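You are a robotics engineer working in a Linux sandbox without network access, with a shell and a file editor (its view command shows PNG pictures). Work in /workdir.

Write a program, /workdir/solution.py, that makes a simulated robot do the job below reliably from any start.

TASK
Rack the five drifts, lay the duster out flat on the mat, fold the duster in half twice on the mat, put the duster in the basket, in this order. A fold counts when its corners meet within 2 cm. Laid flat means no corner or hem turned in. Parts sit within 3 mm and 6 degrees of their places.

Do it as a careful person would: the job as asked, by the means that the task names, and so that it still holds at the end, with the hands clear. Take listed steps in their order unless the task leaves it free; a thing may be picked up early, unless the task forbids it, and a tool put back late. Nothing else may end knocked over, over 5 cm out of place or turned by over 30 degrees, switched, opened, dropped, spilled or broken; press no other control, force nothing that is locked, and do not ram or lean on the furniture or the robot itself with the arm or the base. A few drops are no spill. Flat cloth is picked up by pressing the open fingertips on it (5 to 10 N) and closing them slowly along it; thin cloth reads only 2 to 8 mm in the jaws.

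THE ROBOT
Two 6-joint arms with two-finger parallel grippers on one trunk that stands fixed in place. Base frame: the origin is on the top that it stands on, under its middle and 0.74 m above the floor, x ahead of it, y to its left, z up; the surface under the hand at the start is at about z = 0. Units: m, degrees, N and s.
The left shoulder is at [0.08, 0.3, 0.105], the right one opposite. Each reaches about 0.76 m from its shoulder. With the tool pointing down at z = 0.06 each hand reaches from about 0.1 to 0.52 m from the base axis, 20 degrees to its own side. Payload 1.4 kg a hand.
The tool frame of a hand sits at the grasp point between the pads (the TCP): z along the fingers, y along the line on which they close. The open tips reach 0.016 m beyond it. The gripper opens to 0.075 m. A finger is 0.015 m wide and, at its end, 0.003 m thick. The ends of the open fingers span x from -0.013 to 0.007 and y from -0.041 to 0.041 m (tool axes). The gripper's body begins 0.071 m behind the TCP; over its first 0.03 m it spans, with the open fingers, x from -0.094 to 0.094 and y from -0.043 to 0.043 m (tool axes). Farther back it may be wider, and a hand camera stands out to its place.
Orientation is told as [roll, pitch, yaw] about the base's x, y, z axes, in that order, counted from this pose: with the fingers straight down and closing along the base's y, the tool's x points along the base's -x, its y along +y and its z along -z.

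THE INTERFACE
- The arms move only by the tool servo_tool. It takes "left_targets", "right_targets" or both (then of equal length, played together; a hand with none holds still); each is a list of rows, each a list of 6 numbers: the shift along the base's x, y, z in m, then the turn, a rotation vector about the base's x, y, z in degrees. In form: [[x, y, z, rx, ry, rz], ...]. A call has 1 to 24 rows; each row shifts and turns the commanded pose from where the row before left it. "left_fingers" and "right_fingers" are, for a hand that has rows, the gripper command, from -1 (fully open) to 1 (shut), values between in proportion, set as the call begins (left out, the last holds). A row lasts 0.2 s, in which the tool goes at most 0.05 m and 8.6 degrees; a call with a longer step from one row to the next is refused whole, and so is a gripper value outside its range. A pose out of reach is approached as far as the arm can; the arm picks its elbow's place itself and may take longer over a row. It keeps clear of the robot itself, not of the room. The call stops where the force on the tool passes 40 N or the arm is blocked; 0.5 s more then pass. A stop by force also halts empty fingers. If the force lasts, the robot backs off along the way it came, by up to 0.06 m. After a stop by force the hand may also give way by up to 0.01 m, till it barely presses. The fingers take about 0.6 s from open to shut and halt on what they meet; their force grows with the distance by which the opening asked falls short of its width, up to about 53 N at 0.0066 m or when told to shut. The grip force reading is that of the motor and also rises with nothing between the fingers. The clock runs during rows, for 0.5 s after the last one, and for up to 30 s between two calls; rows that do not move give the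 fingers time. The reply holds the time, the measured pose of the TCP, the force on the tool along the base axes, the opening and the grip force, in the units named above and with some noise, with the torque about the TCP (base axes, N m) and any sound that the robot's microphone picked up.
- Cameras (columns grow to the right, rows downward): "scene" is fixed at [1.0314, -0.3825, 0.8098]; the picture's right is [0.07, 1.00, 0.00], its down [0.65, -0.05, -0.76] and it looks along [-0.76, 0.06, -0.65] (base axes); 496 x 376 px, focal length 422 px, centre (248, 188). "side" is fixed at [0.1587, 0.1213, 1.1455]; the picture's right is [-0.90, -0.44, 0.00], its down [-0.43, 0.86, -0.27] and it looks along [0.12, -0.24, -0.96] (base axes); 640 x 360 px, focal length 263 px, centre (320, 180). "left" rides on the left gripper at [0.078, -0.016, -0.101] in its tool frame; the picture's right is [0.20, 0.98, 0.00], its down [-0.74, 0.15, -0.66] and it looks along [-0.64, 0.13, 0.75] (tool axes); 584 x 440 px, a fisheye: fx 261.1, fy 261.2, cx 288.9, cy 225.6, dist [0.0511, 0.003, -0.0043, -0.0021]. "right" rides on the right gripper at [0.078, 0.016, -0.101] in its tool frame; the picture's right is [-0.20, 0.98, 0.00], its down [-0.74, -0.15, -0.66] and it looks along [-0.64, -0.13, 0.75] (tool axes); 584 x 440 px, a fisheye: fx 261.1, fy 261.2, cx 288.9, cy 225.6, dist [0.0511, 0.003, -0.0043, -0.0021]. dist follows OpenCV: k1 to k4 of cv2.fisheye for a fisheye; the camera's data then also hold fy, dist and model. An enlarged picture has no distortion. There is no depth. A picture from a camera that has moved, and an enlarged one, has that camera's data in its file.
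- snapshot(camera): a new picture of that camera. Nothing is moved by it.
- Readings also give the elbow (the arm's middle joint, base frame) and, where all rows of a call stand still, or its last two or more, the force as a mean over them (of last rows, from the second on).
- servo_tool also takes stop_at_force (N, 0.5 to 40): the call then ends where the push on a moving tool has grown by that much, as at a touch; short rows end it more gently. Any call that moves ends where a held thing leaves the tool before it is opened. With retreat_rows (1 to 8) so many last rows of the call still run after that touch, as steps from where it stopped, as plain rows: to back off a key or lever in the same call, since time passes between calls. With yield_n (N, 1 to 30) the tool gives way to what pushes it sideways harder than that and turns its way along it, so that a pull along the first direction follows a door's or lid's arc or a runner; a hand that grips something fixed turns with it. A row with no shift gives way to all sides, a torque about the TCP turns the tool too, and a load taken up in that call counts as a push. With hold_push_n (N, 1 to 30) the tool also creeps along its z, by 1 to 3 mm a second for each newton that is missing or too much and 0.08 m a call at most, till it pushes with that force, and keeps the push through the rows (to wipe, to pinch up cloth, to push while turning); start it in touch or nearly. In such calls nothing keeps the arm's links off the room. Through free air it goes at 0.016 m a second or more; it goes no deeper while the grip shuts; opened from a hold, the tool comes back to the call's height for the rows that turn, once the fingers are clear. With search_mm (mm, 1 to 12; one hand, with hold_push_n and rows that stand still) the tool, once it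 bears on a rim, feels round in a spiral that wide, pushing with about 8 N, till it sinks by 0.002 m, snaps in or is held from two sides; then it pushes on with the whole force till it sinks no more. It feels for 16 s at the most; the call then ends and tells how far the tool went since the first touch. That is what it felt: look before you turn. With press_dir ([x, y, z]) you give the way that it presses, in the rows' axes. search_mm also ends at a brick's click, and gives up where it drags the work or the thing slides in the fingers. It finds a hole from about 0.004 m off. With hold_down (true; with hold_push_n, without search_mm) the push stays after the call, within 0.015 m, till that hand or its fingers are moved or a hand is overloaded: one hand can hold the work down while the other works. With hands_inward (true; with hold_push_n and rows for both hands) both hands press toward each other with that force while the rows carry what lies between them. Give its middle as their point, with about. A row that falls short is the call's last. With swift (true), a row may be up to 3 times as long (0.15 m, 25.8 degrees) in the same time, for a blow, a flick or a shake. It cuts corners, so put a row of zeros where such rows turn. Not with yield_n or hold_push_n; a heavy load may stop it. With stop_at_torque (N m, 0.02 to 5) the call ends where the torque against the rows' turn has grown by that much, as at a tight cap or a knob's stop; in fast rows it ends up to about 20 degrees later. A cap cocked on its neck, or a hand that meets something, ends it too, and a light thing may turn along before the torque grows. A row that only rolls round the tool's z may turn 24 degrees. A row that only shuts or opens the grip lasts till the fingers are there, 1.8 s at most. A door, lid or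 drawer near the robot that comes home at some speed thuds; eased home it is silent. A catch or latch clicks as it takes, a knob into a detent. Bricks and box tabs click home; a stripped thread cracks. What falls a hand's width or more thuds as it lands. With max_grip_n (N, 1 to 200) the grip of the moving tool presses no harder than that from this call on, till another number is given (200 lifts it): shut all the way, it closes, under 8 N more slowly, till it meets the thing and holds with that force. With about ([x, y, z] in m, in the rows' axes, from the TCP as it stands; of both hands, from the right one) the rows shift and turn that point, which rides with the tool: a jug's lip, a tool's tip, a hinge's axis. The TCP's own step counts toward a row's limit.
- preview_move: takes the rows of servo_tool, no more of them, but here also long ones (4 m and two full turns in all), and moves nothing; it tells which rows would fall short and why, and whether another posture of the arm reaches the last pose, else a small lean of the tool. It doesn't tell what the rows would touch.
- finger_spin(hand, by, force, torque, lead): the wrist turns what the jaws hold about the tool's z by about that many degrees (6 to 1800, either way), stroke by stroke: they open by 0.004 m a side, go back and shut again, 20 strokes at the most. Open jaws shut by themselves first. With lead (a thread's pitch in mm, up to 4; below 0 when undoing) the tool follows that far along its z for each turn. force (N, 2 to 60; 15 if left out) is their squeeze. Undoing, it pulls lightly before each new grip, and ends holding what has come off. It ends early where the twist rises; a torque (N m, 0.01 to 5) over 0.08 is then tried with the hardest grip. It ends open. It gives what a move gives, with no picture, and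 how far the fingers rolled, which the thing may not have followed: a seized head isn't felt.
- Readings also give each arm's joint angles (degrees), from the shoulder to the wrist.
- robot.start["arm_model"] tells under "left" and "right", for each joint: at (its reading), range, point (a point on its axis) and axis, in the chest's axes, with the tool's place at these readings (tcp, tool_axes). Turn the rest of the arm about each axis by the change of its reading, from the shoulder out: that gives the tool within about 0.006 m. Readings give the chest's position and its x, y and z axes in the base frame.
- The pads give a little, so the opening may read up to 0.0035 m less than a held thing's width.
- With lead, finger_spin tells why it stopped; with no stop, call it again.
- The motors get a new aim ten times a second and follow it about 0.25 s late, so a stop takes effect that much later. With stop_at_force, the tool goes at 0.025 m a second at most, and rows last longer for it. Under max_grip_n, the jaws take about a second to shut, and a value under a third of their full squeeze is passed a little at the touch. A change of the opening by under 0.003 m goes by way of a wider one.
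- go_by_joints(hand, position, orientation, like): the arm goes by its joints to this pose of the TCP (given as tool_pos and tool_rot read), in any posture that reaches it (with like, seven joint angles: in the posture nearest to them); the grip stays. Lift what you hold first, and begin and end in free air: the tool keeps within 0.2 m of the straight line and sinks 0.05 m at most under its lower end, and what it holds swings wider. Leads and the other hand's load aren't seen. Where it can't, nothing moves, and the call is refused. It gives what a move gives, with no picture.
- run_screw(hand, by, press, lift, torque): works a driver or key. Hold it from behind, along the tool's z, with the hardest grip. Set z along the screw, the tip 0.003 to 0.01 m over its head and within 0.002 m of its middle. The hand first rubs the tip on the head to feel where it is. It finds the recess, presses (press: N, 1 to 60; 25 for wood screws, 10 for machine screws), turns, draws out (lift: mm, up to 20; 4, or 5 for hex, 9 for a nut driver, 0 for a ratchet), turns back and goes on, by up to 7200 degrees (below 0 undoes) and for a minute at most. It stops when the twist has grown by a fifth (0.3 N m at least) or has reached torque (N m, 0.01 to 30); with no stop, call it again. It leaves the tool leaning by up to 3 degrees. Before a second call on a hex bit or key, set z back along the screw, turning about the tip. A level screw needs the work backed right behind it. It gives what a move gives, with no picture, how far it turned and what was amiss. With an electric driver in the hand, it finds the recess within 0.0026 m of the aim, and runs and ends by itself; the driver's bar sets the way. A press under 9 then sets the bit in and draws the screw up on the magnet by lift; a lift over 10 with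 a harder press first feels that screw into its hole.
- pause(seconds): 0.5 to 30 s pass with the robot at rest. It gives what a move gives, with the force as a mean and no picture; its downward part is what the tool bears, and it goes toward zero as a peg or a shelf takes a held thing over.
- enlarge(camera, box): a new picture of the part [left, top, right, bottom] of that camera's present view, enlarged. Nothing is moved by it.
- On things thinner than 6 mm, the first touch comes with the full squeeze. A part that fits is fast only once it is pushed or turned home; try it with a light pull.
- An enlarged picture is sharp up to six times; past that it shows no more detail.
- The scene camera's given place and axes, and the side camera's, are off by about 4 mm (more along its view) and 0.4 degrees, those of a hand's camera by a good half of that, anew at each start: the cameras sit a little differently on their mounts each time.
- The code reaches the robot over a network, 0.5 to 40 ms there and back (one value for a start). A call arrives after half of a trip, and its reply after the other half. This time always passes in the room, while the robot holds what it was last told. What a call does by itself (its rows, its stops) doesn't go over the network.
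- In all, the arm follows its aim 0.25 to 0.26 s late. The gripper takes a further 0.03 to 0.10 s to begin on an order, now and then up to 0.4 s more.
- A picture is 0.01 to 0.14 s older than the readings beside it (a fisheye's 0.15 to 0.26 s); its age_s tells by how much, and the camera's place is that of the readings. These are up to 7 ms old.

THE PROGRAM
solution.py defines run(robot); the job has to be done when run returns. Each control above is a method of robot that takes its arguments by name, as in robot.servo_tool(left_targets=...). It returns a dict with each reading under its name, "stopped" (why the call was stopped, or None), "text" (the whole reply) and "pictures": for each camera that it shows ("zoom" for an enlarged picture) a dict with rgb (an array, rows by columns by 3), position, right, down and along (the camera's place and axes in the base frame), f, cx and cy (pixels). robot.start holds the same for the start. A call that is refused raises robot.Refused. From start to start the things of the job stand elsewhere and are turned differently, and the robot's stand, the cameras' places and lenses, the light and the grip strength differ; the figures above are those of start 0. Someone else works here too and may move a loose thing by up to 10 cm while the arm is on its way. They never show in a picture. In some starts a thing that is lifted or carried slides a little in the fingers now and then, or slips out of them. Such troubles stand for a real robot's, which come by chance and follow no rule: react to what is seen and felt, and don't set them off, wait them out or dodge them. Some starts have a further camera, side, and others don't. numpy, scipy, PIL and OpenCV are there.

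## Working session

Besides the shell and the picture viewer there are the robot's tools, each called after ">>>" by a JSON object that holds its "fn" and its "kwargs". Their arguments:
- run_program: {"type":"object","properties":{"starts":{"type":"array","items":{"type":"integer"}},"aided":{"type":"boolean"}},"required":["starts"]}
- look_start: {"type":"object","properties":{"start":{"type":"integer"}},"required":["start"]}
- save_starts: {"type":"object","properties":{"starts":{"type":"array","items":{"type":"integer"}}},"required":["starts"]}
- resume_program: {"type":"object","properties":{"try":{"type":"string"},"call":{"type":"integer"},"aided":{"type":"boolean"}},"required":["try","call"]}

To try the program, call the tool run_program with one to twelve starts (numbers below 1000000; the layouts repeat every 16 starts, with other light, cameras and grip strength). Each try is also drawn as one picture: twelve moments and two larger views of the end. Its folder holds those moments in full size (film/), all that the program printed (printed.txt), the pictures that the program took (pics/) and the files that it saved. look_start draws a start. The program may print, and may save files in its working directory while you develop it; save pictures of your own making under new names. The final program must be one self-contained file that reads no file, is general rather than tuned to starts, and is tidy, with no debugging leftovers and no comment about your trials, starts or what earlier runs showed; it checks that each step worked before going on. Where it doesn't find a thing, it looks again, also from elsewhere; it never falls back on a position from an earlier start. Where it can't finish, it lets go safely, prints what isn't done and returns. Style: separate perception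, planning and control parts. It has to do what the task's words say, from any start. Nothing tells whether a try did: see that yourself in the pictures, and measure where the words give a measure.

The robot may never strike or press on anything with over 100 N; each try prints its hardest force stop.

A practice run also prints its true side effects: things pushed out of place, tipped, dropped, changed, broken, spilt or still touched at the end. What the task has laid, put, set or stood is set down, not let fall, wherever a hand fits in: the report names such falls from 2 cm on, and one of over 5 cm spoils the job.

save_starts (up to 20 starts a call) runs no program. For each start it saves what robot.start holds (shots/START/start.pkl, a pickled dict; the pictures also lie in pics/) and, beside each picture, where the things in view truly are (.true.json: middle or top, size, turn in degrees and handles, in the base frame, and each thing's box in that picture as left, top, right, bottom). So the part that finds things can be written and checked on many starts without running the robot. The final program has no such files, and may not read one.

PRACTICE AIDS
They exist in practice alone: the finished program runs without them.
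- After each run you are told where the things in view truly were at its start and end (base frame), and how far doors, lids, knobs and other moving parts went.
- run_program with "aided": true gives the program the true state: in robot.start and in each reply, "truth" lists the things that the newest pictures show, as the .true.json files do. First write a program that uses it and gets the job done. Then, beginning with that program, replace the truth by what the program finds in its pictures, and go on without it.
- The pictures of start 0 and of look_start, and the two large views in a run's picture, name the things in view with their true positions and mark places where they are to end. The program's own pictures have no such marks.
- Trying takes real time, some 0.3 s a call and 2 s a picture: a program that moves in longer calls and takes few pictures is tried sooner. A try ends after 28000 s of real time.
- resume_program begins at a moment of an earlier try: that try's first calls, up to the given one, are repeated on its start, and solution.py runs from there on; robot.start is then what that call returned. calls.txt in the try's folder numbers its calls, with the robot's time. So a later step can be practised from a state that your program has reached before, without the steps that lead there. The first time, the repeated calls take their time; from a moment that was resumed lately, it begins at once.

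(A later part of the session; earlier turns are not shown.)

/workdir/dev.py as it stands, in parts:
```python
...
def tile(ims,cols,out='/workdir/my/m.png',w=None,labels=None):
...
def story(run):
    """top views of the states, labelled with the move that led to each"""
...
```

```bash
cd /workdir && cat src/70_control.py src/82_duster.py
```

```text
# ======================================================================================
# Control
# ======================================================================================

FAST, SLOW, CREEP = 0.2, 0.1, 0.03
TRAVEL_HEIGHT = 0.1
JOINT_LAG = np.array([0.35, 1.15, 1.15, 1.1, 0.8, 0.8])


class Arm:
    """One arm: what it reads, where it truly is, and how far each joint's command leads its reading."""

    def __init__(self, hand, reply):
        self.hand = hand
        self.error = ArmError(hand)
        self.lag = JOINT_LAG.copy()
        self.lead = np.zeros(6)
        self.free = True
        self.take_readings(reply)

    def take_readings(self, reply):
        axes = Rotation.from_euler("xyz", reply[f"{self.hand}_tool_rot"], degrees=True).as_matrix() @ FINGERS_DOWN
        self.read = Pose(np.array(reply[f"{self.hand}_tool_pos"]), axes)
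        self.angles = joint_angles(self.hand, self.read)
        self.opening = reply[f"{self.hand}_grip_width"]

    @property
    def pose(self):
        return self.read.changed(self.error.of_tool(self.read))

    def angles_for(self, pose):
        """What the joints read when the tool truly is at this pose."""
        read = pose
        for _ in range(3):
            read = pose.changed(-self.error.of_tool(read))
        return np.clip(joint_angles(self.hand, within_reach(self.hand, read, 3.0)), JOINT_LOW + 2, JOINT_HIGH - 3)

    def commands_for(self, course):
        """The joint commands, from the present one on, that lead the joints along a course in spite of friction."""
        lead, commands = self.lead, [self.angles + self.lead]
        for angles, change in zip(course, np.diff(course, axis=0, prepend=[self.angles])):
            lead = np.clip(lead + 60 * change * np.abs(change), -self.lag, self.lag)
            commands.append(angles + lead)
        return np.array(commands)

    def note_move(self, reply, command, free):
        """Takes in the reply to a move that ended at this command. Moves through free air show how great the lags are."""
        before, lead_before = self.angles, self.lead
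        self.take_readings(reply)
        self.error.forget_play(np.abs(self.angles - before))
        lead = np.zeros(6) if reply["stopped"] else command - self.angles
        if free and self.free:
            turned_back = (lead * lead_before < -0.2 * self.lag ** 2) & ((self.angles - before) * lead > 0.1 * self.lag)
            self.lag = np.clip(self.lag + 0.4 * turned_back * (np.abs(lead) - self.lag), 0.6 * JOINT_LAG, 1.4 * JOINT_LAG)
        self.lead, self.free = np.clip(lead, -self.lag, self.lag) if free else lead, free


class Rig:
    """The robot, moved in true poses and giving pictures that are tied to the table."""

    def __init__(self, robot):
        self.robot = robot
        self.arms = {hand: Arm(hand, robot.start) for hand in HANDS}
        self.fixed = {name: View(picture) for name, picture in robot.start["pictures"].items() if name not in HANDS}
        self.slab = None

    def pose(self, hand):
        return self.arms[hand].pose

    def poses(self):
        return {hand: self.pose(hand) for hand in HANDS}

    def opening(self, hand):
        return self.arms[hand].opening

    def servo(self, rows, opening, **options):
        """Sends each hand's rows; `opening` is None, one width for all of these hands or a width for each."""
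        for hand in rows:
            options[f"{hand}_targets"] = np.asarray(rows[hand], float).tolist()
            if opening is not None:
                width = opening[hand] if isinstance(opening, dict) else opening
                options[f"{hand}_fingers"] = float(np.clip(1 - 2 * width / JAW_SPAN, -1, 1))
        return self.robot.servo_tool(**options)

    def move(self, paths, speed=FAST, opening=None, free=True, **options):
        """Takes each hand through its poses, to end in free air or in touch. Returns whether the move ran to its end."""
        courses = {hand: np.array([self.arms[hand].angles, *map(self.arms[hand].angles_for, path)])
                   for hand, path in paths.items()}
        commands = {hand: self.arms[hand].commands_for(course) for hand, course in timed(courses, speed).items()}
        commands = in_short_rows(commands)
        for first in range(0, len(next(iter(commands.values()))) - 1, 24):
            part = {hand: angles[first:first + 25] for hand, angles in commands.items()}
            reply = self.servo({hand: rows_along(hand, angles) for hand, angles in part.items()}, opening, **options)
            short = re.search(r"out of reach.*?row (\d+)", reply["text"])
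            for hand, angles in part.items():
                self.arms[hand].note_move(reply, angles[int(short[1]) if short else -1], free and not short)
            if reply["stopped"] or short:
                return False
        return True

    def line(self, *stations, speed=SLOW, **options):
        """Takes the hands straight from station to station, each a pose for every hand that moves."""
        now = self.poses()
        paths = {hand: straight(hand, now[hand], *(station[hand] for station in stations), count=2 + 6 // len(stations))
                 for hand in stations[0]}
        paths = steered(paths, now)
        room = gap_between_arms({**now, **{hand: Pose.stacked(path) for hand, path in paths.items()}}).min()
        return room > min(ARM_SPARE / 3, gap_between_arms(now) - 0.005) and self.move(paths, speed, **options)

    def travel(self, goals, opening=None):
        """Takes the hands to their goals, over all that lies on the table."""
        def raised(poses):
            return {hand: within_reach(hand, pose.moved(max(TRAVEL_HEIGHT - pose.at(TIP)[2], 0.0) * UP))
                    for hand, pose in poses.items()}

        now = self.poses()
        above_now, above_goals = raised({hand: now[hand] for hand in goals}), raised(goals)
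        return all(self.move({hand: straight(hand, now[hand], above_now[hand], count=3) + path
                              + straight(hand, above_goals[hand], goals[hand], count=3)
                              for hand, path in paths.items()}, opening=opening)
                   for paths in swings({**now, **above_now}, above_goals))

    def settle(self, goals, within=0.002, tries=3):
        """Corrects what is left between the hands, in free air, and their goals."""
        for _ in range(tries):
            off = {hand: [goal] for hand, goal in goals.items() if length(goal.at(TIP) - self.pose(hand).at(TIP)) > within}
            if not off:
                break
            self.move(off, CREEP)

    def hold(self, hands, rows=1, opening=None, **options):
        """Keeps the hands' commands as they are for some rows, as for the fingers to move."""
        reply = self.servo({hand: np.zeros((rows, 6)) for hand in hands}, opening, **options)
        for hand in hands:
            self.arms[hand].take_readings(reply)

    def tie_to(self, slab):
        """Has all further pictures tied to this slab, or to none."""
        self.slab = slab
        for arm in self.arms.values():
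            arm.error.loosen()

    def view(self, camera, picture):
        view = View(picture)
        view.hide(TRUNK_PARTS)
        for hand, arm in self.arms.items():
            view.hide(arm_parts(hand, arm.read if hand == camera else arm.pose, arm.opening, hand != camera))
        if camera in HANDS:
            self.arms[camera].error.learn(view, self.arms[camera].read, self.slab)
        elif self.slab:
            tie(view, self.slab, view.position, np.zeros(6), np.diag(np.repeat([0.008, 1.1], 3) ** 2))
        return view

    def look(self, hand):
        return self.view(hand, self.robot.snapshot(camera=hand)["pictures"][hand])

    def look_closer(self, camera, point, radius):
        """An enlarged view of what lies within `radius` of a point."""
        whole = self.look(camera) if camera in HANDS else self.fixed[camera]
        size = np.array(whole.clear.shape[::-1])
        pixels = whole.project(point + at_height(radius * heading(np.arange(0, 360, 30)), 0.0))
        half = min((np.ptp(pixels, axis=0) / size).max(), 1.0) * size / 2
        middle = np.clip((pixels.min(axis=0) + pixels.max(axis=0)) / 2, half, size - half)
        box = np.append(middle - half, middle + half).round().astype(int).tolist()
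        return self.view(camera, self.robot.enlarge(camera=camera, box=box)["pictures"]["zoom"])


def rows_along(hand, angles):
    return tool_pose(hand, angles[:-1]).step_to(tool_pose(hand, angles[1:]))


def in_short_rows(commands):
    """Each hand's joint commands, with more put in wherever a row would be too long for the robot."""
    rows = np.array([rows_along(hand, angles) for hand, angles in commands.items()])
    pieces = 1 + np.maximum(length(rows[..., :3]) / 0.049, length(rows[..., 3:]) / 8.4).max(axis=0).astype(int)
    return {hand: np.vstack([angles[:1], *(np.linspace(a, b, n + 1)[1:] for a, b, n in zip(angles, angles[1:], pieces))])
            for hand, angles in commands.items()}


# ======================================================================================
# The job: the duster
# ======================================================================================

PINCH_PUSH = {"hold_push_n": 8, "press_dir": [0, 0, -1]}
STROKE_PUSH = {"hold_push_n": 5, "press_dir": [0, 0, -1]}
MOST_MOVES = 24


class Dusting:
    """Lays the duster flat on the mat, folds it twice and puts it in the basket."""

    def __init__(self, rig, mat, rack):
        self.rig, self.mat, self.rack = rig, mat, rack
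        self.random = np.random.default_rng(0)
        self.views = []

    def survey(self):
        """The duster's outline, with both hands out of the way."""
        rig = self.rig
        for reach in (0.25, 0.38):
            any(rig.travel({hand: lookout(hand, self.mat) for hand in HANDS}, opening=JAW_SPAN) for _ in range(3))
            middle = at_height(self.mat.frame.centre + [0.04, 0.0], 0.0)
            self.views = [rig.look_closer(camera, middle, reach) for camera in rig.fixed] + [rig.look(hand) for hand in HANDS]
            outline = find_duster(self.views, self.mat, self.rack)
            if outline and outline.tips:
                return outline
        raise GiveUp("the duster was not found")

    def holds(self, hand):
        return 0.0004 < self.rig.opening(hand) < 0.02

    def pinch(self, grips, outline):
        """Presses the open fingertips on the cloth and shuts them along it; a hand that misses tries once more."""
        rig = self.rig
        hover = {hand: within_reach(hand, grip.pose.moved(0.045 * UP)) for hand, grip in grips.items()}
        need(rig.travel(hover), "the way was blocked")
        for hand, grip in grips.items():
            need(outline.still_lies_at(grip.tip.point, rig.look(hand)), "it is not where it was")
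        for deeper in (0.0, 0.007):
            poses = {hand: grip.pose.moved(at_height(deeper * grip.tip.inward, 0.0)) for hand, grip in grips.items()}
            rig.line(shifted(poses, 0.015 * UP), opening={hand: grips[hand].opening + deeper for hand in poses}, free=False)
            rig.line(shifted(poses, -0.004 * UP), speed=CREEP, free=False)
            rig.hold(poses, rows=5, **PINCH_PUSH)
            rig.hold(poses, rows=6, opening=0.0, **PINCH_PUSH)
            rig.line(shifted({hand: rig.pose(hand) for hand in poses}, 0.03 * UP), free=False)
            grips = {hand: grip for hand, grip in grips.items() if not self.holds(hand)}
            if not grips:
                return
        raise Mishap("the fingers missed it")

    def release(self, openings):
        """Sets the fingertips down, opens them along the cloth and lifts them."""
        rig = self.rig
        poses = {hand: rig.pose(hand).moved((CLOTH_LEVEL - rig.pose(hand).at(TIP)[2]) * UP) for hand in openings}
        if max(rig.pose(hand).at(TIP)[2] for hand in poses) > 0.025:
            rig.line(shifted(poses, 0.012 * UP), free=False)
        rig.line(poses, speed=CREEP, free=False)
        rig.hold(poses, rows=2, opening={hand: min(opening, 0.012 / (abs(poses[hand].axes[2, 1]) + 1e-3)) for hand, opening in openings.items()})
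        rig.line(shifted(poses, 0.06 * UP), speed=2 * CREEP, free=False)

    def carry_out(self, move, outline):
        """Makes a move and lets go. Returns whether the hands held on to the end."""
        try:
            self.pinch(move.grips, outline)
            for stations in move.stretches:
                need(self.rig.line(*stations, speed=0.14, free=False), "the move was cut short")
                need(all(map(self.holds, move.grips)), "it slipped out of the fingers")
            return True
        except Mishap as mishap:
            print(f"The duster: {mishap}.")
            return False
        finally:
            holding = {hand: grip.opening for hand, grip in move.grips.items() if self.holds(hand)}
            if holding:
                self.release(holding)

    def stroke(self, starts, ends):
        """Presses shut fingertips on the cloth and draws it along the mat, each hand from its start to its end."""
        rig, poses = self.rig, pressing(starts)
        need(rig.travel({hand: within_reach(hand, pose.moved(0.045 * UP)) for hand, pose in poses.items()}, opening=0.01), "the way was blocked")
        for hand in poses:
            rig.look(hand)
        rig.line(shifted(poses, 0.015 * UP), free=False)
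        rig.line(shifted(poses, -0.004 * UP), speed=CREEP, free=False)
        rig.hold(poses, rows=3, **STROKE_PUSH)
        for speed in (2 * CREEP, CREEP):
            rig.line({hand: pose.moved((rig.pose(hand).at(TIP)[2] - CLOTH_LEVEL) * UP) for hand, pose in pressing(ends).items()},
                     speed=speed, free=False, **STROKE_PUSH)
        rig.line(shifted({hand: rig.pose(hand) for hand in poses}, 0.05 * UP), free=False)

    def flatten(self):
        """Moves the duster until it lies flat on the mat. Returns its outline."""
        last, last_held = None, np.full(2, np.inf)
        for _ in range(MOST_MOVES):
            outline = self.survey()
            if lies_flat(outline, self.mat):
                return outline
            move = None
            if outline.area > 0.62 or last == "diagonal":
                move = laying_by_edge(outline, self.mat)
            if not move and last != "diagonal":
                move = laying_by_diagonal(outline, self.mat)
            move = move or drawing_out(tip_to_draw(outline, last_held, self.random), self.mat)
            if self.carry_out(move, outline):
                last, last_held = move.kind, self.rig.pose(RIGHT).at(TIP)[:2]
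        raise GiveUp("the duster would not lie flat")
```

```bash
cd /workdir && cat mk; for f in devlib r0 f1 g0 g1; do echo "#### $f"; cat exp/$f.py; done; echo "### dev"; cat dev.py; echo "### fake"; cat fake.py
```

```text
#!/bin/bash
# ./mk eN  -> dev build ; ./mk -> final build
cd /workdir
if [ -z "$1" ]; then cat src/*.py > solution.py; else cat src/*.py exp/devlib.py $(for a in "$@"; do echo exp/$a.py; done) > solution.py; fi
python3 -m py_compile solution.py
#### devlib


# ---------------- development only ----------------
import pickle, time, traceback
np.set_printoptions(suppress=True,linewidth=200,precision=3)
_LOG=open('log.txt','w')
def log(*a): print(f'[{SPY.t:.0f}s #{SPY.n}]',*a,file=_LOG,flush=True)
class Spy:
    def __init__(s,robot):
        global SPY; SPY=s
        s.r=robot; s.Refused=robot.Refused; s.start=dict(robot.start); s.t=0; s.n=0; s.truth={}; s.last={}; s.t0=time.time()
        s.see(s.start)
        if 'left_tool_pos' not in s.start: s.start.update({k:v for k,v in s.pause(seconds=0.5).items() if k!='pictures'})
        s.start['pictures']=dict(s.start.get('pictures') or {}); s.start['pictures'].pop('zoom',None)
        if 'scene' not in s.start['pictures']:
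            for c in ('scene','side'): s.start['pictures'].update(s.snapshot(camera=c)['pictures'])
    def see(s,r):
        s.t=r.get('time_s',s.t); s.last.update({k:v for k,v in r.items() if k!='pictures'})
        for t in r.get('truth') or []: s.truth[t['name']]=t
    def __getattr__(s,name):
        def f(**k):
            r=getattr(s.r,name)(**k); s.n+=1; s.see(r)
            if r.get('stopped'): log('  STOPPED:',r['stopped'])
            for l in r['text'].split('\n'):
                if not l.startswith(('left_','right_','time_s','chest','taken','left joints','right joints','stops so','stopped in')) and 'times;' not in l: log('  txt:',l[:200],*([r.get('left_joint angles'),r.get('right_joint angles')] if 'reach' in l else []))
            return r
        return f
def pack(v):
    d=dict(v.__dict__); d['rgb']=cv2.imencode('.png',v.rgb.astype(np.uint8))[1]; d['clear']=cv2.imencode('.png',v.clear)[1]; return d
def keep(tag,views,**extra):
    with open('views.pkl','ab') as f: pickle.dump((tag,SPY.n,[pack(v) for v in views],dict(SPY.truth),extra),f)
def cloth_truth(tag=''):
    t=SPY.truth.get('duster')
    if t: log(tag,'TRUE',t['own_corners'],t['lies_open'],t['top_z']); return np.array(t['own_corners'])
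def show(rig,h,tag=''):
    log(tag,h,rig.pose(h).at(TIP),'w',rig.opening(h),'F',SPY.last.get(h+'_wrist_force'),'g',SPY.last.get(h+'_grasp_force'))
def run(robot):
    try: main(Spy(robot))
    except Exception as e:
        log(traceback.format_exc()); print('CRASH',repr(e)[:200],[(f.name,f.lineno) for f in traceback.extract_tb(e.__traceback__)][-4:])
    print('real',round(time.time()-SPY.t0),'cpu',round(time.process_time()))
#### r0
def true_drift(i,rack):
    t=SPY.truth.get(DRIFT_NAMES[i]+' bearing drift')
    if t and 'mat' in SPY.truth: return at_height(rack.frame.to_base(np.array(t['centre'][:2])-SPY.truth['mat']['top'][:2]+[0.005,0.335]),t['centre'][2]),t['tilt']
    return np.full(3,np.nan),None
mm=lambda v:(1000*np.asarray(v)).round(1).tolist()
def after(cls,name):
    old=getattr(cls,name)
    def deco(f):
        def g(s,*a,**k):
            r=old(s,*a,**k); f(s,r,*a,**k); return r
        setattr(cls,name,g)
    return deco
_print=print
def print(*a,**k):
    if 'file' in k or str(a[0]).startswith(('real','CRASH','Not','Done')): _print(*a,**k)
    if 'file' not in k: log('SAY',*a)
@after(Racking,'survey')
def _(s,r): log('SURVEY',s.rack.filled*1,[(i,round(1000*float(np.nan_to_num(length(d.centre-true_drift(i,s.rack)[0])))),round(float(np.degrees(np.arccos(d.axis[2]))))) for i,d in s.drifts.items() if not s.rack.filled[i]])
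@after(Racking,'between_fingers')
def _(s,r,d,doubt):
    P=s.rig.pose(RIGHT); t,tl=true_drift(d.index,s.rack); b=(r or d.in_tool(P)).in_base(P)
    log('  FING',d.index,'NONE' if r is None else '','chg',mm(b.foot-d.foot),'err',mm(b.centre-t),'tilt',tl,round(float(np.degrees(np.arccos(min(1,b.axis[2])))),1),'slant',round(slant(b.in_tool(P))),'head',mm(b.in_tool(P).head))
@after(Rig,'line')
def _(s,r,*a,**k):
    R=globals().get('RK')
    if R and R.held and k.get('speed')==CREEP: log('  DOWN',mm(R.held.in_base(s.pose(RIGHT)).foot-at_height(R.rack.socket(R.held.index),0)),SPY.last['right_wrist_force'])
@after(Racking,'__init__')
def _(s,r,*a): globals()['RK']=s
#### f1
@after(Dusting,'survey')
def _(s,r):
    cloth_truth('STATE'); log('  area',round(r.area,2),'tips',[(mm(t.point),round(float(t.cover),2)) for t in r.tips]); keep('state',s.views,mat=s.mat.frame.__dict__,rack=s.rack.frame.__dict__)
@after(Dusting,'carry_out')
def _(s,r,move,o): log('MOVED',move.kind,r,{h:(mm(g.spot),round(g.yaw),round(float(np.degrees(np.arccos(min(1,-g.pose.axes[2,2]))))),round(float(g.opening),3),round(g.cost)) for h,g in move.grips.items()})
@after(Dusting,'pinch')
def _(s,r,grips,o): log('  pinched',{h:s.rig.opening(h) for h in grips})
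#### g0
def setup(robot):
    rig=Rig(robot)
    mat=find_slab(Mat,rig.look_closer('scene',np.array([0.22,-0.25,0]),0.35),Chart.around(np.array([0.22,-0.25]),0.35,0.005)); rig.tie_to(mat)
    rack=Rack(Frame(mat.frame.centre+[-0.005,-0.335],0.0))
    return Dusting(rig,mat,rack)
def racked(robot):
    rig=Rig(robot); rack=search_for(rig,Rack,np.array([0.24,-0.6]),0.24,(-88,-40,-65))
    try:
        if not globals().get('SKIP'): Racking(rig,rack).run()
    except GiveUp as e: print('Not racked',e)
    log('RACKED')
    return Dusting(rig,search_for(rig,Mat,np.array([0.22,-0.25]),0.35,(-47,0,30)),rack)
def corner_tips(o):
    """near-right, far-right, far-left, near-left"""
    return [max(o.tips,key=lambda t:t.point@d) for d in ([-1,-1],[1,-1],[1,1],[-1,1])]
def peek(D,tag='peek'): keep(tag,[D.rig.look_closer('scene',at_height(D.mat.frame.centre+[0.08,0],0.05),0.27)],mat=D.mat.frame.__dict__); cloth_truth(tag)
@after(Rig,'hold')
def _(s,r,hands,*a,**k):
    if 'hold_push_n' in k and k.get('opening') is None: log('  press',{h:(mm(s.pose(h).at(TIP)),SPY.last[h+'_wrist_force'][2]) for h in hands})
def open_out(D,most=9):
    last,held=None,np.full(2,np.inf)
    for _ in range(most):
        o=D.survey(); move=None
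        if last=='edge' and o.area>0.5: return o
        if o.area>0.62 or last=='diagonal': move=laying_by_edge(o,D.mat)
        if not move and last!='diagonal': move=laying_by_diagonal(o,D.mat)
        move=move or drawing_out(tip_to_draw(o,held,D.random),D.mat)
        if D.carry_out(move,o): last,held=move.kind,D.rig.pose(RIGHT).at(TIP)[:2]
def drag_back(D,o):
    c=corner_tips(o); goal=flat_place(D.mat).corners([DUSTER_SIDE-0.05]*2)
    D.stroke({RIGHT:c[0].point+0.035*c[0].inward,LEFT:c[3].point+0.035*c[3].inward},{RIGHT:goal[0],LEFT:goal[3]})
    log('STROKED',{h:mm(D.rig.pose(h).at(TIP)[:2]-goal[i]) for h,i in ((RIGHT,0),(LEFT,3))})
#### g1
def main(robot):
    D=racked(robot); t0=SPY.t
    while SPY.t<t0+330:
        o=open_out(D,7)
        if o is None: break
        drag_back(D,o)
    D.survey()
### dev
"""offline helpers"""
import glob,pickle,sys,json,time
for _f in sorted(glob.glob('/workdir/src/*.py')): exec(compile(open(_f).read(),_f,'exec'))
np.set_printoptions(suppress=True,linewidth=200,precision=4)
def shots(run):
    out=[]
    with open(f'/workdir/runs/{run}/shots.pkl','rb') as f:
        while True:
            try: tag,cam,pic,st=pickle.load(f)
            except EOFError: break
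            pic['rgb']=cv2.imdecode(pic['rgb'],1); out.append((tag,cam,pic,st))
    return out
def pose_of(st,h): return Pose(np.array(st[h+'_tool_pos']),Rotation.from_euler('xyz',st[h+'_tool_rot'],degrees=True).as_matrix()@FINGERS_DOWN)
def view_of(pic,st):
    v=View(pic)
    for h in HANDS: v.hide(arm_parts(h,pose_of(st,h),st[h+"_grip_width"],False))
    return v
def tile(ims,cols,out='/workdir/my/m.png',w=None,labels=None):
    ims=[np.ascontiguousarray(np.clip(i,0,255).astype(np.uint8)) for i in ims]
    ims=[np.dstack([i]*3) if i.ndim==2 else i for i in ims]
    if w: ims=[cv2.resize(i,(w,i.shape[0]*w//i.shape[1]),interpolation=cv2.INTER_AREA) for i in ims]
    if labels:
        for i,l in zip(ims,labels): cv2.putText(i,str(l),(2,11),0,0.4,(0,0,0),2); cv2.putText(i,str(l),(2,11),0,0.4,(255,255,255),1)
    H=max(i.shape[0] for i in ims);W=max(i.shape[1] for i in ims)
    ims=[np.pad(i,((0,H-i.shape[0]),(0,W-i.shape[1]),(0,0))) for i in ims]
    while len(ims)%cols: ims.append(ims[0]*0)
    cv2.imwrite(out,np.vstack([np.hstack(ims[i:i+cols]) for i in range(0,len(ims),cols)])[:,:,::-1])
def true(st,name): return next(t for t in st['truth'] if t['name'].startswith(name))
def kept(run):
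    out=[]
    with open(f'/workdir/runs/{run}/views.pkl','rb') as f:
        while True:
            try: tag,n,vs,truth,extra=pickle.load(f)
            except EOFError: break
            out.append((tag,n,vs,truth,extra))
    return out
def unpack(d):
    v=View.__new__(View); v.__dict__.update(d); v.rgb=cv2.imdecode(d['rgb'],1).astype(np.float32); v.clear=cv2.imdecode(d['clear'],0); return v
def top(v,chart,z=0.004):
    rgb,sh=v.look_up(at_height(chart.places(),z)); return rgb*(0.45+0.55*sh[...,None])
def states(run,which=(0,),w=230,tag_='state',cell=0.0015):
    ims=[];lab=[]
    for tag,n,vs,truth,ex in kept(run):
        if tag!=tag_: continue
        c=ex['mat']['centre']; ch=Chart(c-[0.17,0.27],c+[0.28,0.3],cell)
        for k in which:
            im=np.ascontiguousarray(top(unpack(vs[k]),ch))
            for i,p in enumerate(truth.get('duster',{}).get('own_corners',[])): cv2.putText(im,str(i),tuple((ch.pixel(p)+[-6,6]).astype(int).tolist()),0,0.6,(0,160,255),2)
            ims.append(im); lab.append(f'{run[9:]} #{n} {truth.get("duster",{}).get("lies_open","")}')
    return ims,lab
def pic(path):
    d=json.load(open(path[:-4]+'.json')); d['rgb']=cv2.imread(path)[:,:,::-1]; return View(d)
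NAMES=['red','purple','blue','green','orange']
def rack_of(ex): return Rack(Frame(**ex['rack']))
def true_drifts(tr,rack):
    r0=np.array(tr['mat']['top'][:2])+[-0.005,-0.335]
    return [(Drift(i,at_height(rack.frame.to_base(np.array(tr[n+' bearing drift']['centre'][:2])-r0),tr[n+' bearing drift']['centre'][2]),UP),tr[n+' bearing drift']['tilt']) for i,n in enumerate(NAMES)]
def raws(run,k=0,tag_='state'):
    R=[(unpack(vs[k]).rgb,f'{run[9:]} #{n} {tr.get("duster",{}).get("lies_open","")}') for tag,n,vs,tr,ex in kept(run) if tag==tag_ and len(vs)>k]
    return [r[0] for r in R],[r[1] for r in R]
def state(run,n0):
    for tag,n,vs,tr,ex in kept(run):
        if n==n0 and tag=='state':
            mat=Mat(Frame(**ex['mat'])); views=[unpack(v) for v in vs]
            return find_duster(views,mat,rack_of(ex)),mat,views,tr
def replay(move,mat,verbose=True):
    now={h:lookout(h,mat) for h in HANDS}; now.update({h:g.pose.moved(0.03*UP) for h,g in move.grips.items()})
    for stations in move.stretches:
        paths={h:straight(h,now[h],*(s[h] for s in stations),count=2+6//len(stations)) for h in stations[0]}
        paths=steered(paths,now)
        for i in range(len(paths[RIGHT])):
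            now={**now,**{h:p[i] for h,p in paths.items()}}
            if verbose: print(' '.join(f'{h[0]} {now[h].at(TIP).round(2)} {joint_angles(h,now[h]).round().astype(int)} b{gap_to_body(h,now[h]):.3f}' for h in paths),f'gap {gap_between_arms(now):.3f}')
        if verbose: print()
def story(run):
    """top views of the states, labelled with the move that led to each"""
    import re
    ev=[(int(m[1]),(m[3] or 's')[0]+('!' if m[4]=='False' else '')) for m in re.finditer(r'#(\d+)\] (MOVED (\w+) (\w+)|STROKED)',open(f'/workdir/runs/{run}/log.txt').read())]
    ims,lab=states(run); out=[]
    for l in lab:
        n=int(l.split('#')[1].split()[0]); b=[k for m,k in ev if m<n]; out.append(l+' '+(b[-1].upper() if b else ''))
    return ims,out
### fake
"""kinematic stand-in for the robot: catches crashes before a real run"""
import sys,pickle,os,time,numpy as np
os.makedirs('/tmp/fk',exist_ok=True); os.chdir('/tmp/fk')
exec(compile(open('/workdir/solution.py').read(),'/workdir/solution.py','exec'))
class Fake:
    class Refused(Exception): pass
    def __init__(s,n):
        import json
        s.start=pickle.load(open(f'/workdir/shots/{n}/start.pkl','rb')); s.start['truth']=json.load(open(f'/workdir/shots/{n}/pics/000_scene.true.json'))['things']; s.st=dict(s.start); s.st['text']='time_s'; s.calls=0
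    def servo_tool(s,**k):
        s.calls+=1
        for h in HANDS:
            if h+'_targets' not in k: continue
            rows=np.array(k[h+'_targets']); assert len(rows)<=24 and length(rows[:,:3]).max()<=0.05*(3 if k.get("swift") else 1) and length(rows[:,3:]).max()<=8.6,rows
            P=Pose(np.array(s.st[h+'_tool_pos']),Rotation.from_euler('xyz',s.st[h+'_tool_rot'],degrees=True).as_matrix())
            for r in rows: P=P.changed(r)
            s.st[h+'_tool_pos']=P.position.tolist(); s.st[h+'_tool_rot']=Rotation.from_matrix(P.axes).as_euler('xyz',degrees=True).tolist()
            if h+'_fingers' in k: s.st[h+'_grip_width']=max(0.002,(1-k[h+'_fingers'])*0.0375); s.st[h+'_grasp_force']=50
        s.st['time_s']+=0.2*len(rows)+0.5
        return dict(s.st)
    def pause(s,seconds): return dict(s.st)
    def snapshot(s,camera): return dict(text='time_s',stopped=None,pictures={camera:s.start['pictures'][camera]})
    def enlarge(s,camera,box): return dict(text='time_s',stopped=None,pictures={'zoom':s.start['pictures'][camera]})
f=Fake(int(sys.argv[1]) if len(sys.argv)>1 else 0)
if len(sys.argv)>2: exec(sys.argv[2])
run(f); print('calls',f.calls,'time',f.st['time_s'])
```

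```bash
cd /workdir && cat src/80_racking.py src/62_drift_plans.py
```

```text
# ======================================================================================
# The job: racking the drifts
# ======================================================================================


class Mishap(Exception):
    """A step did not work as planned; the job lets go, looks again and goes on."""


class GiveUp(Exception):
    """The job cannot be finished."""


def need(result, trouble):
    if not result:
        raise Mishap(trouble)
    return result


def search_for(rig, kind, middle, reach, bearings):
    """Finds a slab within `reach` of a place, moving the right arm to look from elsewhere; ties the rig to it."""
    rig.tie_to(None)
    chart = Chart.around(middle, reach, np.clip(kind.size.max() / 80, 0.003, 0.005))
    for towards in bearings:
        rig.travel({RIGHT: overlooking(RIGHT, towards)}, opening=JAW_SPAN)
        for camera in [*rig.fixed, RIGHT]:
            view = rig.look(camera) if camera in HANDS else rig.look_closer(camera, at_height(middle, 0.0), reach)
            slab = find_slab(kind, view, chart)
            if slab:
                rig.tie_to(slab)
                return slab
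    raise GiveUp(f"the {kind.__name__.lower()} was not found")


class Racking:
    """Puts each drift in the tube of its width, with the right hand."""

    def __init__(self, rig, rack):
        self.rig, self.rack = rig, rack
        self.drifts = {}
        self.held = None

    def run(self):
        failures = np.zeros(len(DRIFT_WIDTHS))
        for _ in range(24):
            self.survey()
            if self.rack.filled.all():
                return
            grasps = [grasp_for(RIGHT, self.drifts[i], self.balls(i)) for i in np.flatnonzero(~self.rack.filled)]
            _, grasp, drift = min(grasps, key=lambda grasp: grasp[0] + 40 * failures[grasp[2].index])
            try:
                self.pick_up(drift, grasp)
                if SLANTS_TO_RACK[0] - 3 < slant(self.held) < SLANTS_TO_RACK[1] + 3:
                    self.insert()
            except Mishap as mishap:
                print(f"The {DRIFT_NAMES[drift.index]} drift: {mishap}.")
                failures[drift.index] += 1
            self.put_aside()
        raise GiveUp("not all the drifts would go in")

    def seated(self, index):
        return Drift(index, at_height(self.rack.socket(index), self.rack.top + DRIFT_LENGTH / 2), UP)

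    def balls(self, index):
        return obstacles([drift for i, drift in self.drifts.items() if i != index], self.rack)

    def survey(self):
        """Finds all the drifts, looking from more sides for as long as one of them is in doubt."""
        rig, rack, paints, support = self.rig, self.rack, [], {}
        middle = at_height(rack.frame.to_base([0.07, 0.0]), 0.02)
        for aside, reach in ((-20, 0.22), (20, 0.22), (0, 0.3), (45, 0.35), (-40, 0.35)):
            rig.travel({RIGHT: overlooking(RIGHT, arm_bearing(RIGHT, rack.frame.centre) + aside)}, opening=JAW_SPAN)
            paints += map(Paints, [rig.look(RIGHT), *(rig.look_closer(camera, middle, reach) for camera in rig.fixed)])
            for index in [i for i in range(len(DRIFT_WIDTHS)) if support.get(i, 0) < 1.5]:
                rack.filled[index] = is_there(self.seated(index), paints)
                support[index], self.drifts[index] = (np.inf, self.seated(index)) if rack.filled[index] else find_drift(index, paints)
            if min(support.values()) >= 1.5:
                return
        if min(support.values()) < 0.7:
            raise GiveUp(f"the {DRIFT_NAMES[min(support, key=support.get)]} drift was not found")

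    def holding(self):
        return self.held is not None and abs(self.rig.opening(RIGHT) - 2 * self.held.radius + 0.001) < 0.004

    def between_fingers(self, drift, doubt):
        """Where a drift that is near its expected place between the fingers is, in tool axes, or None."""
        view = self.rig.look_closer(RIGHT, drift.centre, 0.05)
        view.clear[:] = 1
        seen = fitted(drift, Paints(view), doubt, 0.006)
        return seen and seen.in_tool(self.rig.pose(RIGHT))

    def pick_up(self, drift, grasp):
        rig, width = self.rig, 2 * drift.radius
        need(rig.travel({RIGHT: within_reach(RIGHT, grasp.moved(0.045 * UP))}, opening=width + 0.035), "the way was blocked")
        doubt = (0.008, 0.003, 0.5) if drift.axis[2] == 1 else (0.005, 0.008, 6.0)
        seen = need(fitted(drift, Paints(rig.look(RIGHT)), doubt, 0.01), "it is not where it was")
        if drift.axis[2] < 0.5:
            _, grasp, seen = grasp_for(RIGHT, at_rest(seen), self.balls(drift.index))
        else:
            grasp = grasp.moved(seen.centre - drift.centre)
        near = {RIGHT: within_reach(RIGHT, grasp.moved(0.028 * UP))}
        rig.line(near, opening=width + WIDE_MARGIN)
        rig.settle(near, within=0.003, tries=2)
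        need(rig.line({RIGHT: grasp}, speed=2 * CREEP if drift.axis[2] > 0.9 else CREEP, free=False), "the hand met something")
        rig.hold([RIGHT], opening=0.0)
        self.held = clamped(seen.in_tool(rig.pose(RIGHT)))
        need(self.holding(), "the fingers missed it")
        self.held = self.between_fingers(self.held.in_base(rig.pose(RIGHT)), (0.002, 0.001, 1.0)) or self.held

    def insert(self):
        """Lowers the held drift into its tube; where it meets the lip, lifts it and aims anew."""
        rig, rack = self.rig, self.rack
        floor = at_height(rack.socket(self.held.index), rack.top)
        seat, depth = standing_pose(RIGHT, self.held, floor, self.balls(self.held.index)), rack.LIP - rack.top
        need(rig.travel({RIGHT: seat.moved((depth + 0.022) * UP)}) and self.holding(), "it did not get to the rack")
        forward = unit(at_height(across(seat.axes[:, 1]), 0.0))
        for allowance in (0.0, 0.0, 0.0025, -0.0025):
            self.held = self.between_fingers(self.held.in_base(rig.pose(RIGHT)), (0.0012, 0.003, 2.0)) or self.held
            seat = plumbed(seat, self.held, floor + allowance * forward)
            rig.move({RIGHT: [seat.moved((depth + 0.011) * UP)]}, CREEP)
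            rig.look(RIGHT)
            rig.settle({RIGHT: seat.moved((depth + 0.005) * UP)}, within=0.0015)
            rig.line({RIGHT: seat}, speed=CREEP, free=False)
            need(self.holding(), "it slipped out of the fingers")
            if self.held.in_base(rig.pose(RIGHT)).foot[2] < rack.LIP - 0.007:
                rack.filled[self.held.index] = True
                self.let_go()
                return
            rig.line({RIGHT: seat.moved((depth + 0.018) * UP)})
        raise Mishap("it would not go into its tube")

    def put_aside(self):
        """Sets down a drift that is still held, and leaves the hand open and clear."""
        if self.holding():
            pose = regrasp_pose(RIGHT, self.held, self.rack, self.balls(self.held.index))
            self.rig.travel({RIGHT: pose.moved(0.03 * UP)})
            self.rig.look(RIGHT)
            self.rig.line({RIGHT: pose.moved(-0.003 * UP)}, speed=CREEP, free=False)
        if self.held:
            self.let_go()

    def let_go(self):
        self.rig.hold([RIGHT], opening=min(max(2 * self.held.radius, self.rig.opening(RIGHT)) + 0.014, JAW_SPAN))
        self.rig.line({RIGHT: self.rig.pose(RIGHT).moved(0.04 * UP)})
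        self.held = None


# ======================================================================================
# Planning: how to hold a drift
# ======================================================================================

GRIP_BELOW_HEAD = 0.011
WIDE_MARGIN, NARROW_MARGIN = 0.02, 0.01
WANTED_CLEARANCE = 0.012
SLANTS_TO_RACK, SLANT_TO_STAND = (-8, 38), 60


def obstacles(drifts, rack):
    """Balls (x, y, z, radius) that stand for these drifts and the rack's tubes."""
    balls = [[*(drift.centre + share * (DRIFT_LENGTH / 2 - 0.7 * drift.radius) * drift.axis), drift.radius]
             for drift in drifts for share in (-0.5, 0.3, 1.0)]
    tubes = [[*rack.socket(i), rack.LIP - 0.8 * bore - 0.003, bore + rack.WALL] for i, bore in enumerate(rack.BORES)]
    return np.array(balls + tubes)


def clearance(hand, poses, opening, balls):
    """The room between the hand, at each of these poses, and the balls or the table."""
    parts = hand_parts(opening)[:3] + camera_parts(hand)[:1]
    local = np.vstack([points_within(corners, count) for corners, count in zip(parts, (9, 9, 4, 3))])
    points = poses.position[:, None] + local @ np.swapaxes(poses.axes, -1, -2)
    gaps = [length(points - ball[:3]).min(axis=1) - ball[3] for ball in balls]
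    return np.min(gaps + [(points[..., 2] + np.where(local[:, 2] > 0, 0.011, 0.004)).min(axis=1)], axis=0)


def awkwardness(hand, poses, opening, balls):
    """Zero where the hand can come down to these poses with room to spare."""
    cost = 30 * hardship(hand, poses) + 10 * hardship(hand, poses.moved(0.04 * UP))
    easy = cost < cost.min() + 400
    lacking = 1000 * np.maximum(WANTED_CLEARANCE - clearance(hand, poses.item(easy), opening, balls), 0.0)
    cost[easy] += 3 * lacking + lacking ** 2
    return np.where(easy, cost, np.inf)


def sideways(hand, poses):
    """How far the jaws are turned from the way that the arm points."""
    return np.abs(wrap(bearing(poses.axes[..., 1]) - 90 - arm_bearing(hand, poses.position)))


def slant(held):
    """The lean of the fingers when the drift that they hold, given in tool axes, is upright."""
    return np.degrees(np.arctan2(-held.axis[0], -held.axis[2]))


def bringing(start, end):
    """The shortest turn that takes one direction to another."""
    return Rotation.align_vectors([end], [start])[0].as_matrix()


def grasp_for(hand, drift, balls):
    """The best grasp of a drift: its cost, its pose, and the drift with its head at the end that is held."""
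    pads = np.array([-0.003, 0.0, np.interp(drift.centre[2], (0.008, 0.018), (0.012, 0.005))])
    slants = range(0, 46, 3) if drift.axis[2] > 0.99 else (-90, -72, -55, -40, -20, 0, 15, 30, 42, 55, 72, 90)
    yaw, lean, _ = box_points(range(0, 360, 10), slants, (0,)).T
    further_moves = ((lean < SLANTS_TO_RACK[0]) | (lean > SLANTS_TO_RACK[1])) + 2.0 * (np.abs(lean) > SLANT_TO_STAND)
    grasps = []
    for way in [drift] if drift.axis[2] > 0.5 else [drift, drift.end_for_end()]:
        axes = bringing(UP, way.axis) @ attitude(yaw + bearing(way.axis), lean)
        below_head = np.where(np.abs(lean) > SLANT_TO_STAND, DRIFT_LENGTH * (0.5 - 0.3 * way.axis[2]), GRIP_BELOW_HEAD)
        options = Pose.placing(pads, way.head - column(below_head) * way.axis, axes)
        cost = (awkwardness(hand, options, 2 * drift.radius + WIDE_MARGIN, balls) + 0.2 * sideways(hand, options)
                + np.abs(lean) + 60 * further_moves)
        grasps.append((cost.min(), options.item(cost.argmin()), way))
    return min(grasps, key=lambda grasp: grasp[0])


def best_of(hand, options, held, balls):
    cost = awkwardness(hand, options, 2 * held.radius + NARROW_MARGIN, balls) + 0.2 * sideways(hand, options)
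    return options.item(cost.argmin())


def standing_pose(hand, held, foot, balls):
    """The best pose that stands a drift, given in tool axes, with its foot at this point."""
    axes = attitude(np.arange(0, 360, 5), np.full(72, np.clip(slant(held), -49, 49)))
    return best_of(hand, Pose.placing(held.foot, foot, axes), held, balls)


def plumbed(pose, held, foot):
    """The pose nearest to this one that has the held drift exactly upright, with its foot at this point."""
    return Pose.placing(held.foot, foot, bringing(pose.axes @ held.axis, UP) @ pose.axes)


def regrasp_pose(hand, held, rack, balls):
    """A pose that leaves a drift beside the rack for a better grasp: upright, or else lying across the arm."""
    spots = rack.frame.to_base(box_points(np.arange(-0.04, 0.17, 0.02), np.arange(-0.2, 0.07, 0.02), (0,)))
    room = np.minimum((length(spots[:, None] - balls[:, :2]) - balls[:, 3]).min(axis=1), rack.beyond(spots) + 0.01)
    spot = spots[np.argmax(5 * np.minimum(room, 0.06) - length(spots - FOOT[hand]))]
    if abs(slant(held)) <= SLANT_TO_STAND:
        return standing_pose(hand, held, at_height(spot, 0.0), balls)
    axes = attitude(arm_bearing(hand, spot) + np.array([-100, 100]), np.full(2, wrap(slant(held) - 90, 180)))
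    return best_of(hand, Pose.placing(held.centre, at_height(spot, held.radius), axes), held, balls)


def overlooking(hand, towards):
    """A pose from which the hand's camera overlooks the table at this bearing from the arm's foot."""
    return within_reach(hand, Pose(at_height(FOOT[hand] + 0.33 * heading(towards), 0.2), attitude(towards, 20.0)))


def clamped(loose):
    """A drift, given in tool axes, as it sits once the jaws have shut on it."""
    return Drift(loose.index, loose.centre * [1, 0, 1], unit(loose.axis * [1, 0, 1]))
```

```bash
cd /workdir && cat src/40_drifts.py; cat sub.py; ls runs | tail -30
```

```text
# ======================================================================================
# Perception: the drifts
# ======================================================================================

DRIFT_LENGTH, BAND_WIDTH, CHAMFER = 0.05, 0.0152, 0.0007
ARC_POINTS, FACE_POINTS = 22, 16
DRIFT_NAMES = ("red", "purple", "blue", "green", "orange")
BAND_TINTS = np.array([[0.9, -0.28], [0.18, 0.45], [-0.6, 0.37], [-0.74, -0.65], [0.55, -0.95]])
OTHER_TINTS = np.array([[0.24, -0.35], [0.36, -0.56], [0.22, -1.15], [0.2, -0.85], [-0.35, -0.22], [0.0, 0.0], [-0.1, 0.1]])


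class Drift(NamedTuple):
    """A drift: its rank by width, its centre and the direction from there to its upper face."""
    index: int
    centre: np.ndarray
    axis: np.ndarray

    @property
    def radius(self):
        return DRIFT_WIDTHS[self.index] / 2

    @property
    def head(self):
        return self.centre + DRIFT_LENGTH / 2 * self.axis

    @property
    def foot(self):
        return self.centre - DRIFT_LENGTH / 2 * self.axis

    def end_for_end(self):
        return self._replace(axis=-self.axis)

    def in_tool(self, pose):
        return Drift(self.index, pose.to_local(self.centre), self.axis @ pose.axes)

    def in_base(self, pose):
        return Drift(self.index, pose.at(self.centre), pose.axes @ self.axis)


def plane_axes(normal):
    """Two unit vectors, as rows, at right angles to a normal and to each other."""
    first = unit(np.cross(normal, np.eye(3)[np.abs(normal).argmin(axis=-1)]))
    return np.stack([first, np.cross(normal, first)], axis=-2)


def tint(rgb):
    """The logarithms of red and of blue against green."""
    return np.log((rgb[..., ::2] + 6.0) / (rgb[..., 1:2] + 6.0))


class Paints:
    """Tells the drifts' bands and bright faces in a view, allowing for its light and its colour cast."""

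    def __init__(self, view):
        self.view = view
        rgb = view.rgb[::4, ::4]
        table = np.median(np.vstack([rgb[is_table(rgb)], np.tile(TABLE_COLOUR, (20, 1))]), axis=0)
        self.light, self.cast = table[1], 0.7 * (tint(table) - tint(TABLE_COLOUR))
        self.smooth = cv2.GaussianBlur(view.rgb, (0, 0), 0.7)
        tints = (tint(self.smooth) - self.cast).astype(np.float32)
        self.misfits = np.array([np.hypot(tints[..., 0] - a, tints[..., 1] - b) for a, b in [*BAND_TINTS, *OTHER_TINTS]])

    def band(self, index):
        """For each pixel, from 0 to 1, how much it looks like this drift's band."""
        return np.clip(0.5 + (np.delete(self.misfits, index, axis=0).min(axis=0) - self.misfits[index]) / 0.4, 0, 1)

    def polished(self):
        return (self.misfits[-2] < 0.19) & (self.smooth[..., 1] > 0.8 * self.light)


def mantle(drift, eye, angles, heights):
    """Points of a drift's side, by their angle from the line that faces the eye, and the outward normals there."""
    side = unit(np.cross(drift.axis, eye - drift.centre))[..., None, :]
    axis = drift.axis[..., None, :]
    cos, sin = column(heading(angles).T)
    normals = cos * np.cross(side, axis) + sin * side
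    return drift.centre[..., None, :] + drift.radius * normals + column(heights) * axis, normals


def agreement(drifts, view, band, polished):
    """How well each of many guesses at one drift agrees with the maps of a view; about 1 for a full match."""
    def mean(image, points):
        return read_at(image, view.project(points)).mean(axis=-1)

    angles, heights, _ = box_points((-55, -18, 18, 55), (-1, 1), (0,)).T
    on, off = (mantle(drifts, view.position, angles, share * BAND_WIDTH * heights)[0] for share in (0.3, 0.75))
    flanks, outward = mantle(drifts, view.position, np.array([-90, 90]), np.zeros(2))
    rim, spokes = mantle(drifts, view.position, np.arange(0, 360, 45), np.full(8, DRIFT_LENGTH / 2))
    facing = dot(unit(view.position - drifts.centre), drifts.axis)
    banded = mean(band, on) - 0.7 * mean(band, off) - 0.4 * mean(band, flanks + 0.003 * outward)
    bright = mean(polished, rim - 0.002 * spokes) - mean(polished, rim + 0.003 * spokes)
    return np.minimum(3 * (1 - facing ** 2), 1) * banded + np.clip(2 * facing, 0, 0.5) * bright


def band_rays(view, band):
    """Rays through the largest patches of a band's colour."""
    count, _, stats, middles = cv2.connectedComponentsWithStats((band > 0.6).astype(np.uint8))
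    return view.rays(middles[sorted(range(1, count), key=lambda i: -stats[i, cv2.CC_STAT_AREA])[:6]])


def likelihood(drifts):
    """A small bonus for guesses at a drift that stands or lies as it would when left alone."""
    height, upness = drifts.centre[:, 2], drifts.axis[:, 2]
    stands = (upness > 0.998) & (np.abs(height - DRIFT_LENGTH / 2 - 0.004) < 0.006)
    lies = (upness < 0.1) & (np.abs(height - drifts.radius - 0.002) < 0.005)
    return 0.25 * stands + 0.1 * lies - 2.0 * height - (np.abs(height - 0.033) > 0.036 - drifts.radius)


def at_rest(drift):
    """The drift set exactly on its foot or its side, if it nearly stands or lies on the table."""
    if drift.axis[2] > 0.97 and drift.centre[2] < DRIFT_LENGTH / 2 + 0.004:
        return Drift(drift.index, at_height(drift.centre, DRIFT_LENGTH / 2), UP)
    if drift.axis[2] < 0.25 and drift.centre[2] < drift.radius + 0.004:
        return Drift(drift.index, at_height(drift.centre, drift.radius), unit(at_height(drift.axis, 0.0)))
    return drift


def find_drift(index, paints):
    """How much these views support the best guess at a drift, standing or not, and that guess."""
    maps = [(paint.view, paint.band(index) * paint.view.clear, paint.polished() * paint.view.clear) for paint in paints]
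    rays = [(view.position, ray) for view, band, _ in maps for ray in band_rays(view, band)]
    centres = [at_height(meet_level(eye, ray, z) + 0.35 * DRIFT_WIDTHS[index] * unit(ray[:2]), z)
               for eye, ray in rays for z in np.arange(0.009, 0.055, 0.004)]
    centres = [centre for centre in centres if length(centre[:2] - FOOT[RIGHT]) < 0.8]
    if not centres:
        return 0.0, None
    axes = np.vstack([UP, at_height(heading(np.arange(0, 180, 20)), 0.0), unit(at_height(heading(np.arange(0, 360, 45)), 1.0))])
    guesses = Drift(index, np.repeat(centres, len(axes), axis=0), np.tile(axes, (len(centres), 1)))
    random = np.random.default_rng(0)
    for spread in (1.0, 0.6, 0.4, 0.2, 0.0):
        scores = sum(agreement(guesses, *view_maps) for view_maps in maps) + likelihood(guesses)
        best = np.repeat(np.argsort(-scores)[:4 + int(30 * spread)], 60)
        steps = spread * random.normal(size=(2, len(best), 3)) * (random.random((2, len(best), 1)) < [[[0.9]], [[0.4]]])
        axes = unit(guesses.axis[best] + 0.25 * steps[1])
        guesses = Drift(index, guesses.centre[best] + 0.004 * steps[0], np.where(axes[:, 2:] < 0, -axes, axes))
    return scores.max(), at_rest(Drift(index, guesses.centre[0], guesses.axis[0]))


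def drift_outline(drift, eye):
    """Points on the two arcs of a drift's band and round its face, with the ways out of and along each edge."""
    angles, heights, _ = box_points(np.linspace(-55, 55, ARC_POINTS // 2), (-1, 1), (0,)).T
    arcs, normals = mantle(drift, eye, angles, BAND_WIDTH / 2 * heights)
    rim, spokes = mantle(drift, eye, np.linspace(60, 300, FACE_POINTS), np.full(FACE_POINTS, DRIFT_LENGTH / 2))
    return (np.vstack([arcs, rim - CHAMFER * spokes]), np.vstack([column(heights) * drift.axis, spokes]),
            np.cross(drift.axis, np.vstack([normals, spokes])))


def outline_marks(drift, paints, search):
    """For each point of the outline: the normal of the plane through the eye and the edge seen there, and if one is."""
    view = paints.view
    points, outward, along = drift_outline(drift, view.position)
    step = max(0.0002, 0.4 * length(drift.centre - view.position) / view.focal[0])
    offsets = np.arange(-search - 6 * step, search + 6 * step, step)
    sideways = unit(np.cross(points - view.position, along))
    sideways *= column(np.sign(dot(sideways, outward)))
    pixels = view.project(points[:, None] + column(offsets) * sideways[:, None])
    rgb = read_at(view.rgb, pixels)
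    likeness = np.vstack([-read_at(paints.misfits[drift.index], pixels[:ARC_POINTS]),
                          np.log(rgb[ARC_POINTS:].min(axis=-1) / paints.light + 0.01) - 0.3])
    inner, outer = np.roll(likeness, 6, axis=1), np.roll(likeness, -6, axis=1)
    fits = (inner - outer > 0.15) & (inner > -0.55) & (read_at(view.clear, pixels) > 0.99)
    fits[:, :6] = fits[:, -6:] = False
    offset, strength = peak_offsets(fits * length(ndimage.gaussian_filter1d(rgb, 1.5, axis=1, order=1)), offsets)
    strength[ARC_POINTS:] *= unit(view.position - drift.head) @ drift.axis > 0.2
    return unit(np.cross(points + column(offset) * sideways - view.position, along)), strength > 1.0


def fitted(drift, paints, doubt, search):
    """The drift fitted to its outline in one view, or None where the view does not show it within `search`.

    `doubt` tells how far off the given drift may be: across its axis, along it, and in tilt.
    """
    eye, plane = paints.view.position, plane_axes(drift.axis)
    blur = max(0.0003, 0.7 * length(drift.centre - eye) / paints.view.focal[0])

    def changed(x):
        return Drift(drift.index, drift.centre + doubt[0] * x[:2] @ plane + doubt[1] * x[2] * drift.axis,
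                     unit(drift.axis + np.radians(doubt[2]) * x[3:] @ plane))

    def misfit(x):
        gaps = dot(drift_outline(changed(x), eye)[0] - eye, normals)[seen] / blur
        return np.append(gaps / (1 + (gaps / scale) ** 2) ** 0.4, x)

    x = np.zeros(5)
    for reach, scale in ((search, 3.0), (0.003, 2.0), (0.0012, 1.0)):
        normals, seen = outline_marks(changed(x), paints, reach)
        x = least_squares(misfit, x).x
    return changed(x) if np.sum(np.abs(misfit(x)[:-5]) < 1) > 0.3 * len(seen) else None


def is_there(drift, paints):
    """Whether half or more of the views that show its place show the drift there."""
    votes = []
    for paint in paints:
        if paint.view.look_up(drift_outline(drift, paint.view.position)[0])[1].mean() > 0.7:
            seen = fitted(drift, paint, (0.0007, 0.004, 1.0), 0.004)
            face = drift.head + at_height(0.6 * drift.radius * heading(np.arange(0, 360, 30)), 0.0)
            votes.append(seen is not None and length(seen.head - drift.head) < 0.0035
                         and read_at(paint.polished(), paint.view.project(face)).mean() > 0.6)
    return 2 * sum(votes) >= max(len(votes), 1)
def sub(f,a,b):
    s=open(f).read(); assert s.count(a)==1,(f,s.count(a),a); open(f,'w').write(s.replace(a,b))
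def cut(f,a,b,new=''):
    """replace from marker a up to (not including) marker b; b=None -> end of file"""
    s=open(f).read(); i=s.index(a); j=len(s) if b is None else s.index(b,i); open(f,'w').write(s[:i]+new+s[j:])
017_start33
017_start34
017_start35
017_start36
017_start37
017_start38
017_start40
017_start41
017_start45
018_start48
018_start49
018_start50
018_start51
018_start52
018_start53
018_start54
018_start55
018_start60
018_start62
019_start51
020_start56
020_start57
020_start58
020_start59
020_start61
020_start63
020_start65
020_start66
020_start70
020_start71
```

View /workdir/start0/pics/000_scene.png

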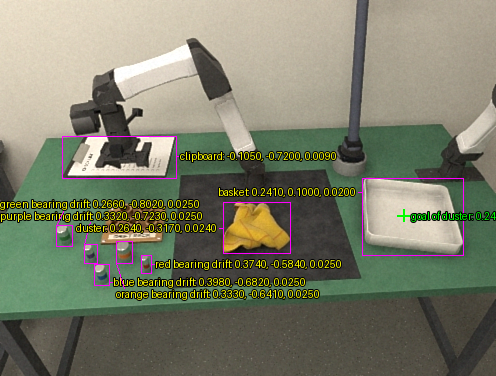

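```bash
cd /workdir && python3 - <<'E'
from dev import *
ims=[];lab=[]
for r in ('020_start65','020_start59','020_start70','020_start61'):
    a,b=story(r); a=a[:10];b=b[:10]
    while len(a)<10: a.append(a[0]*0); b.append('')
    ims+=a;lab+=b
tile(ims,10,w=190,labels=lab)
E
```

```text
(no output)
```

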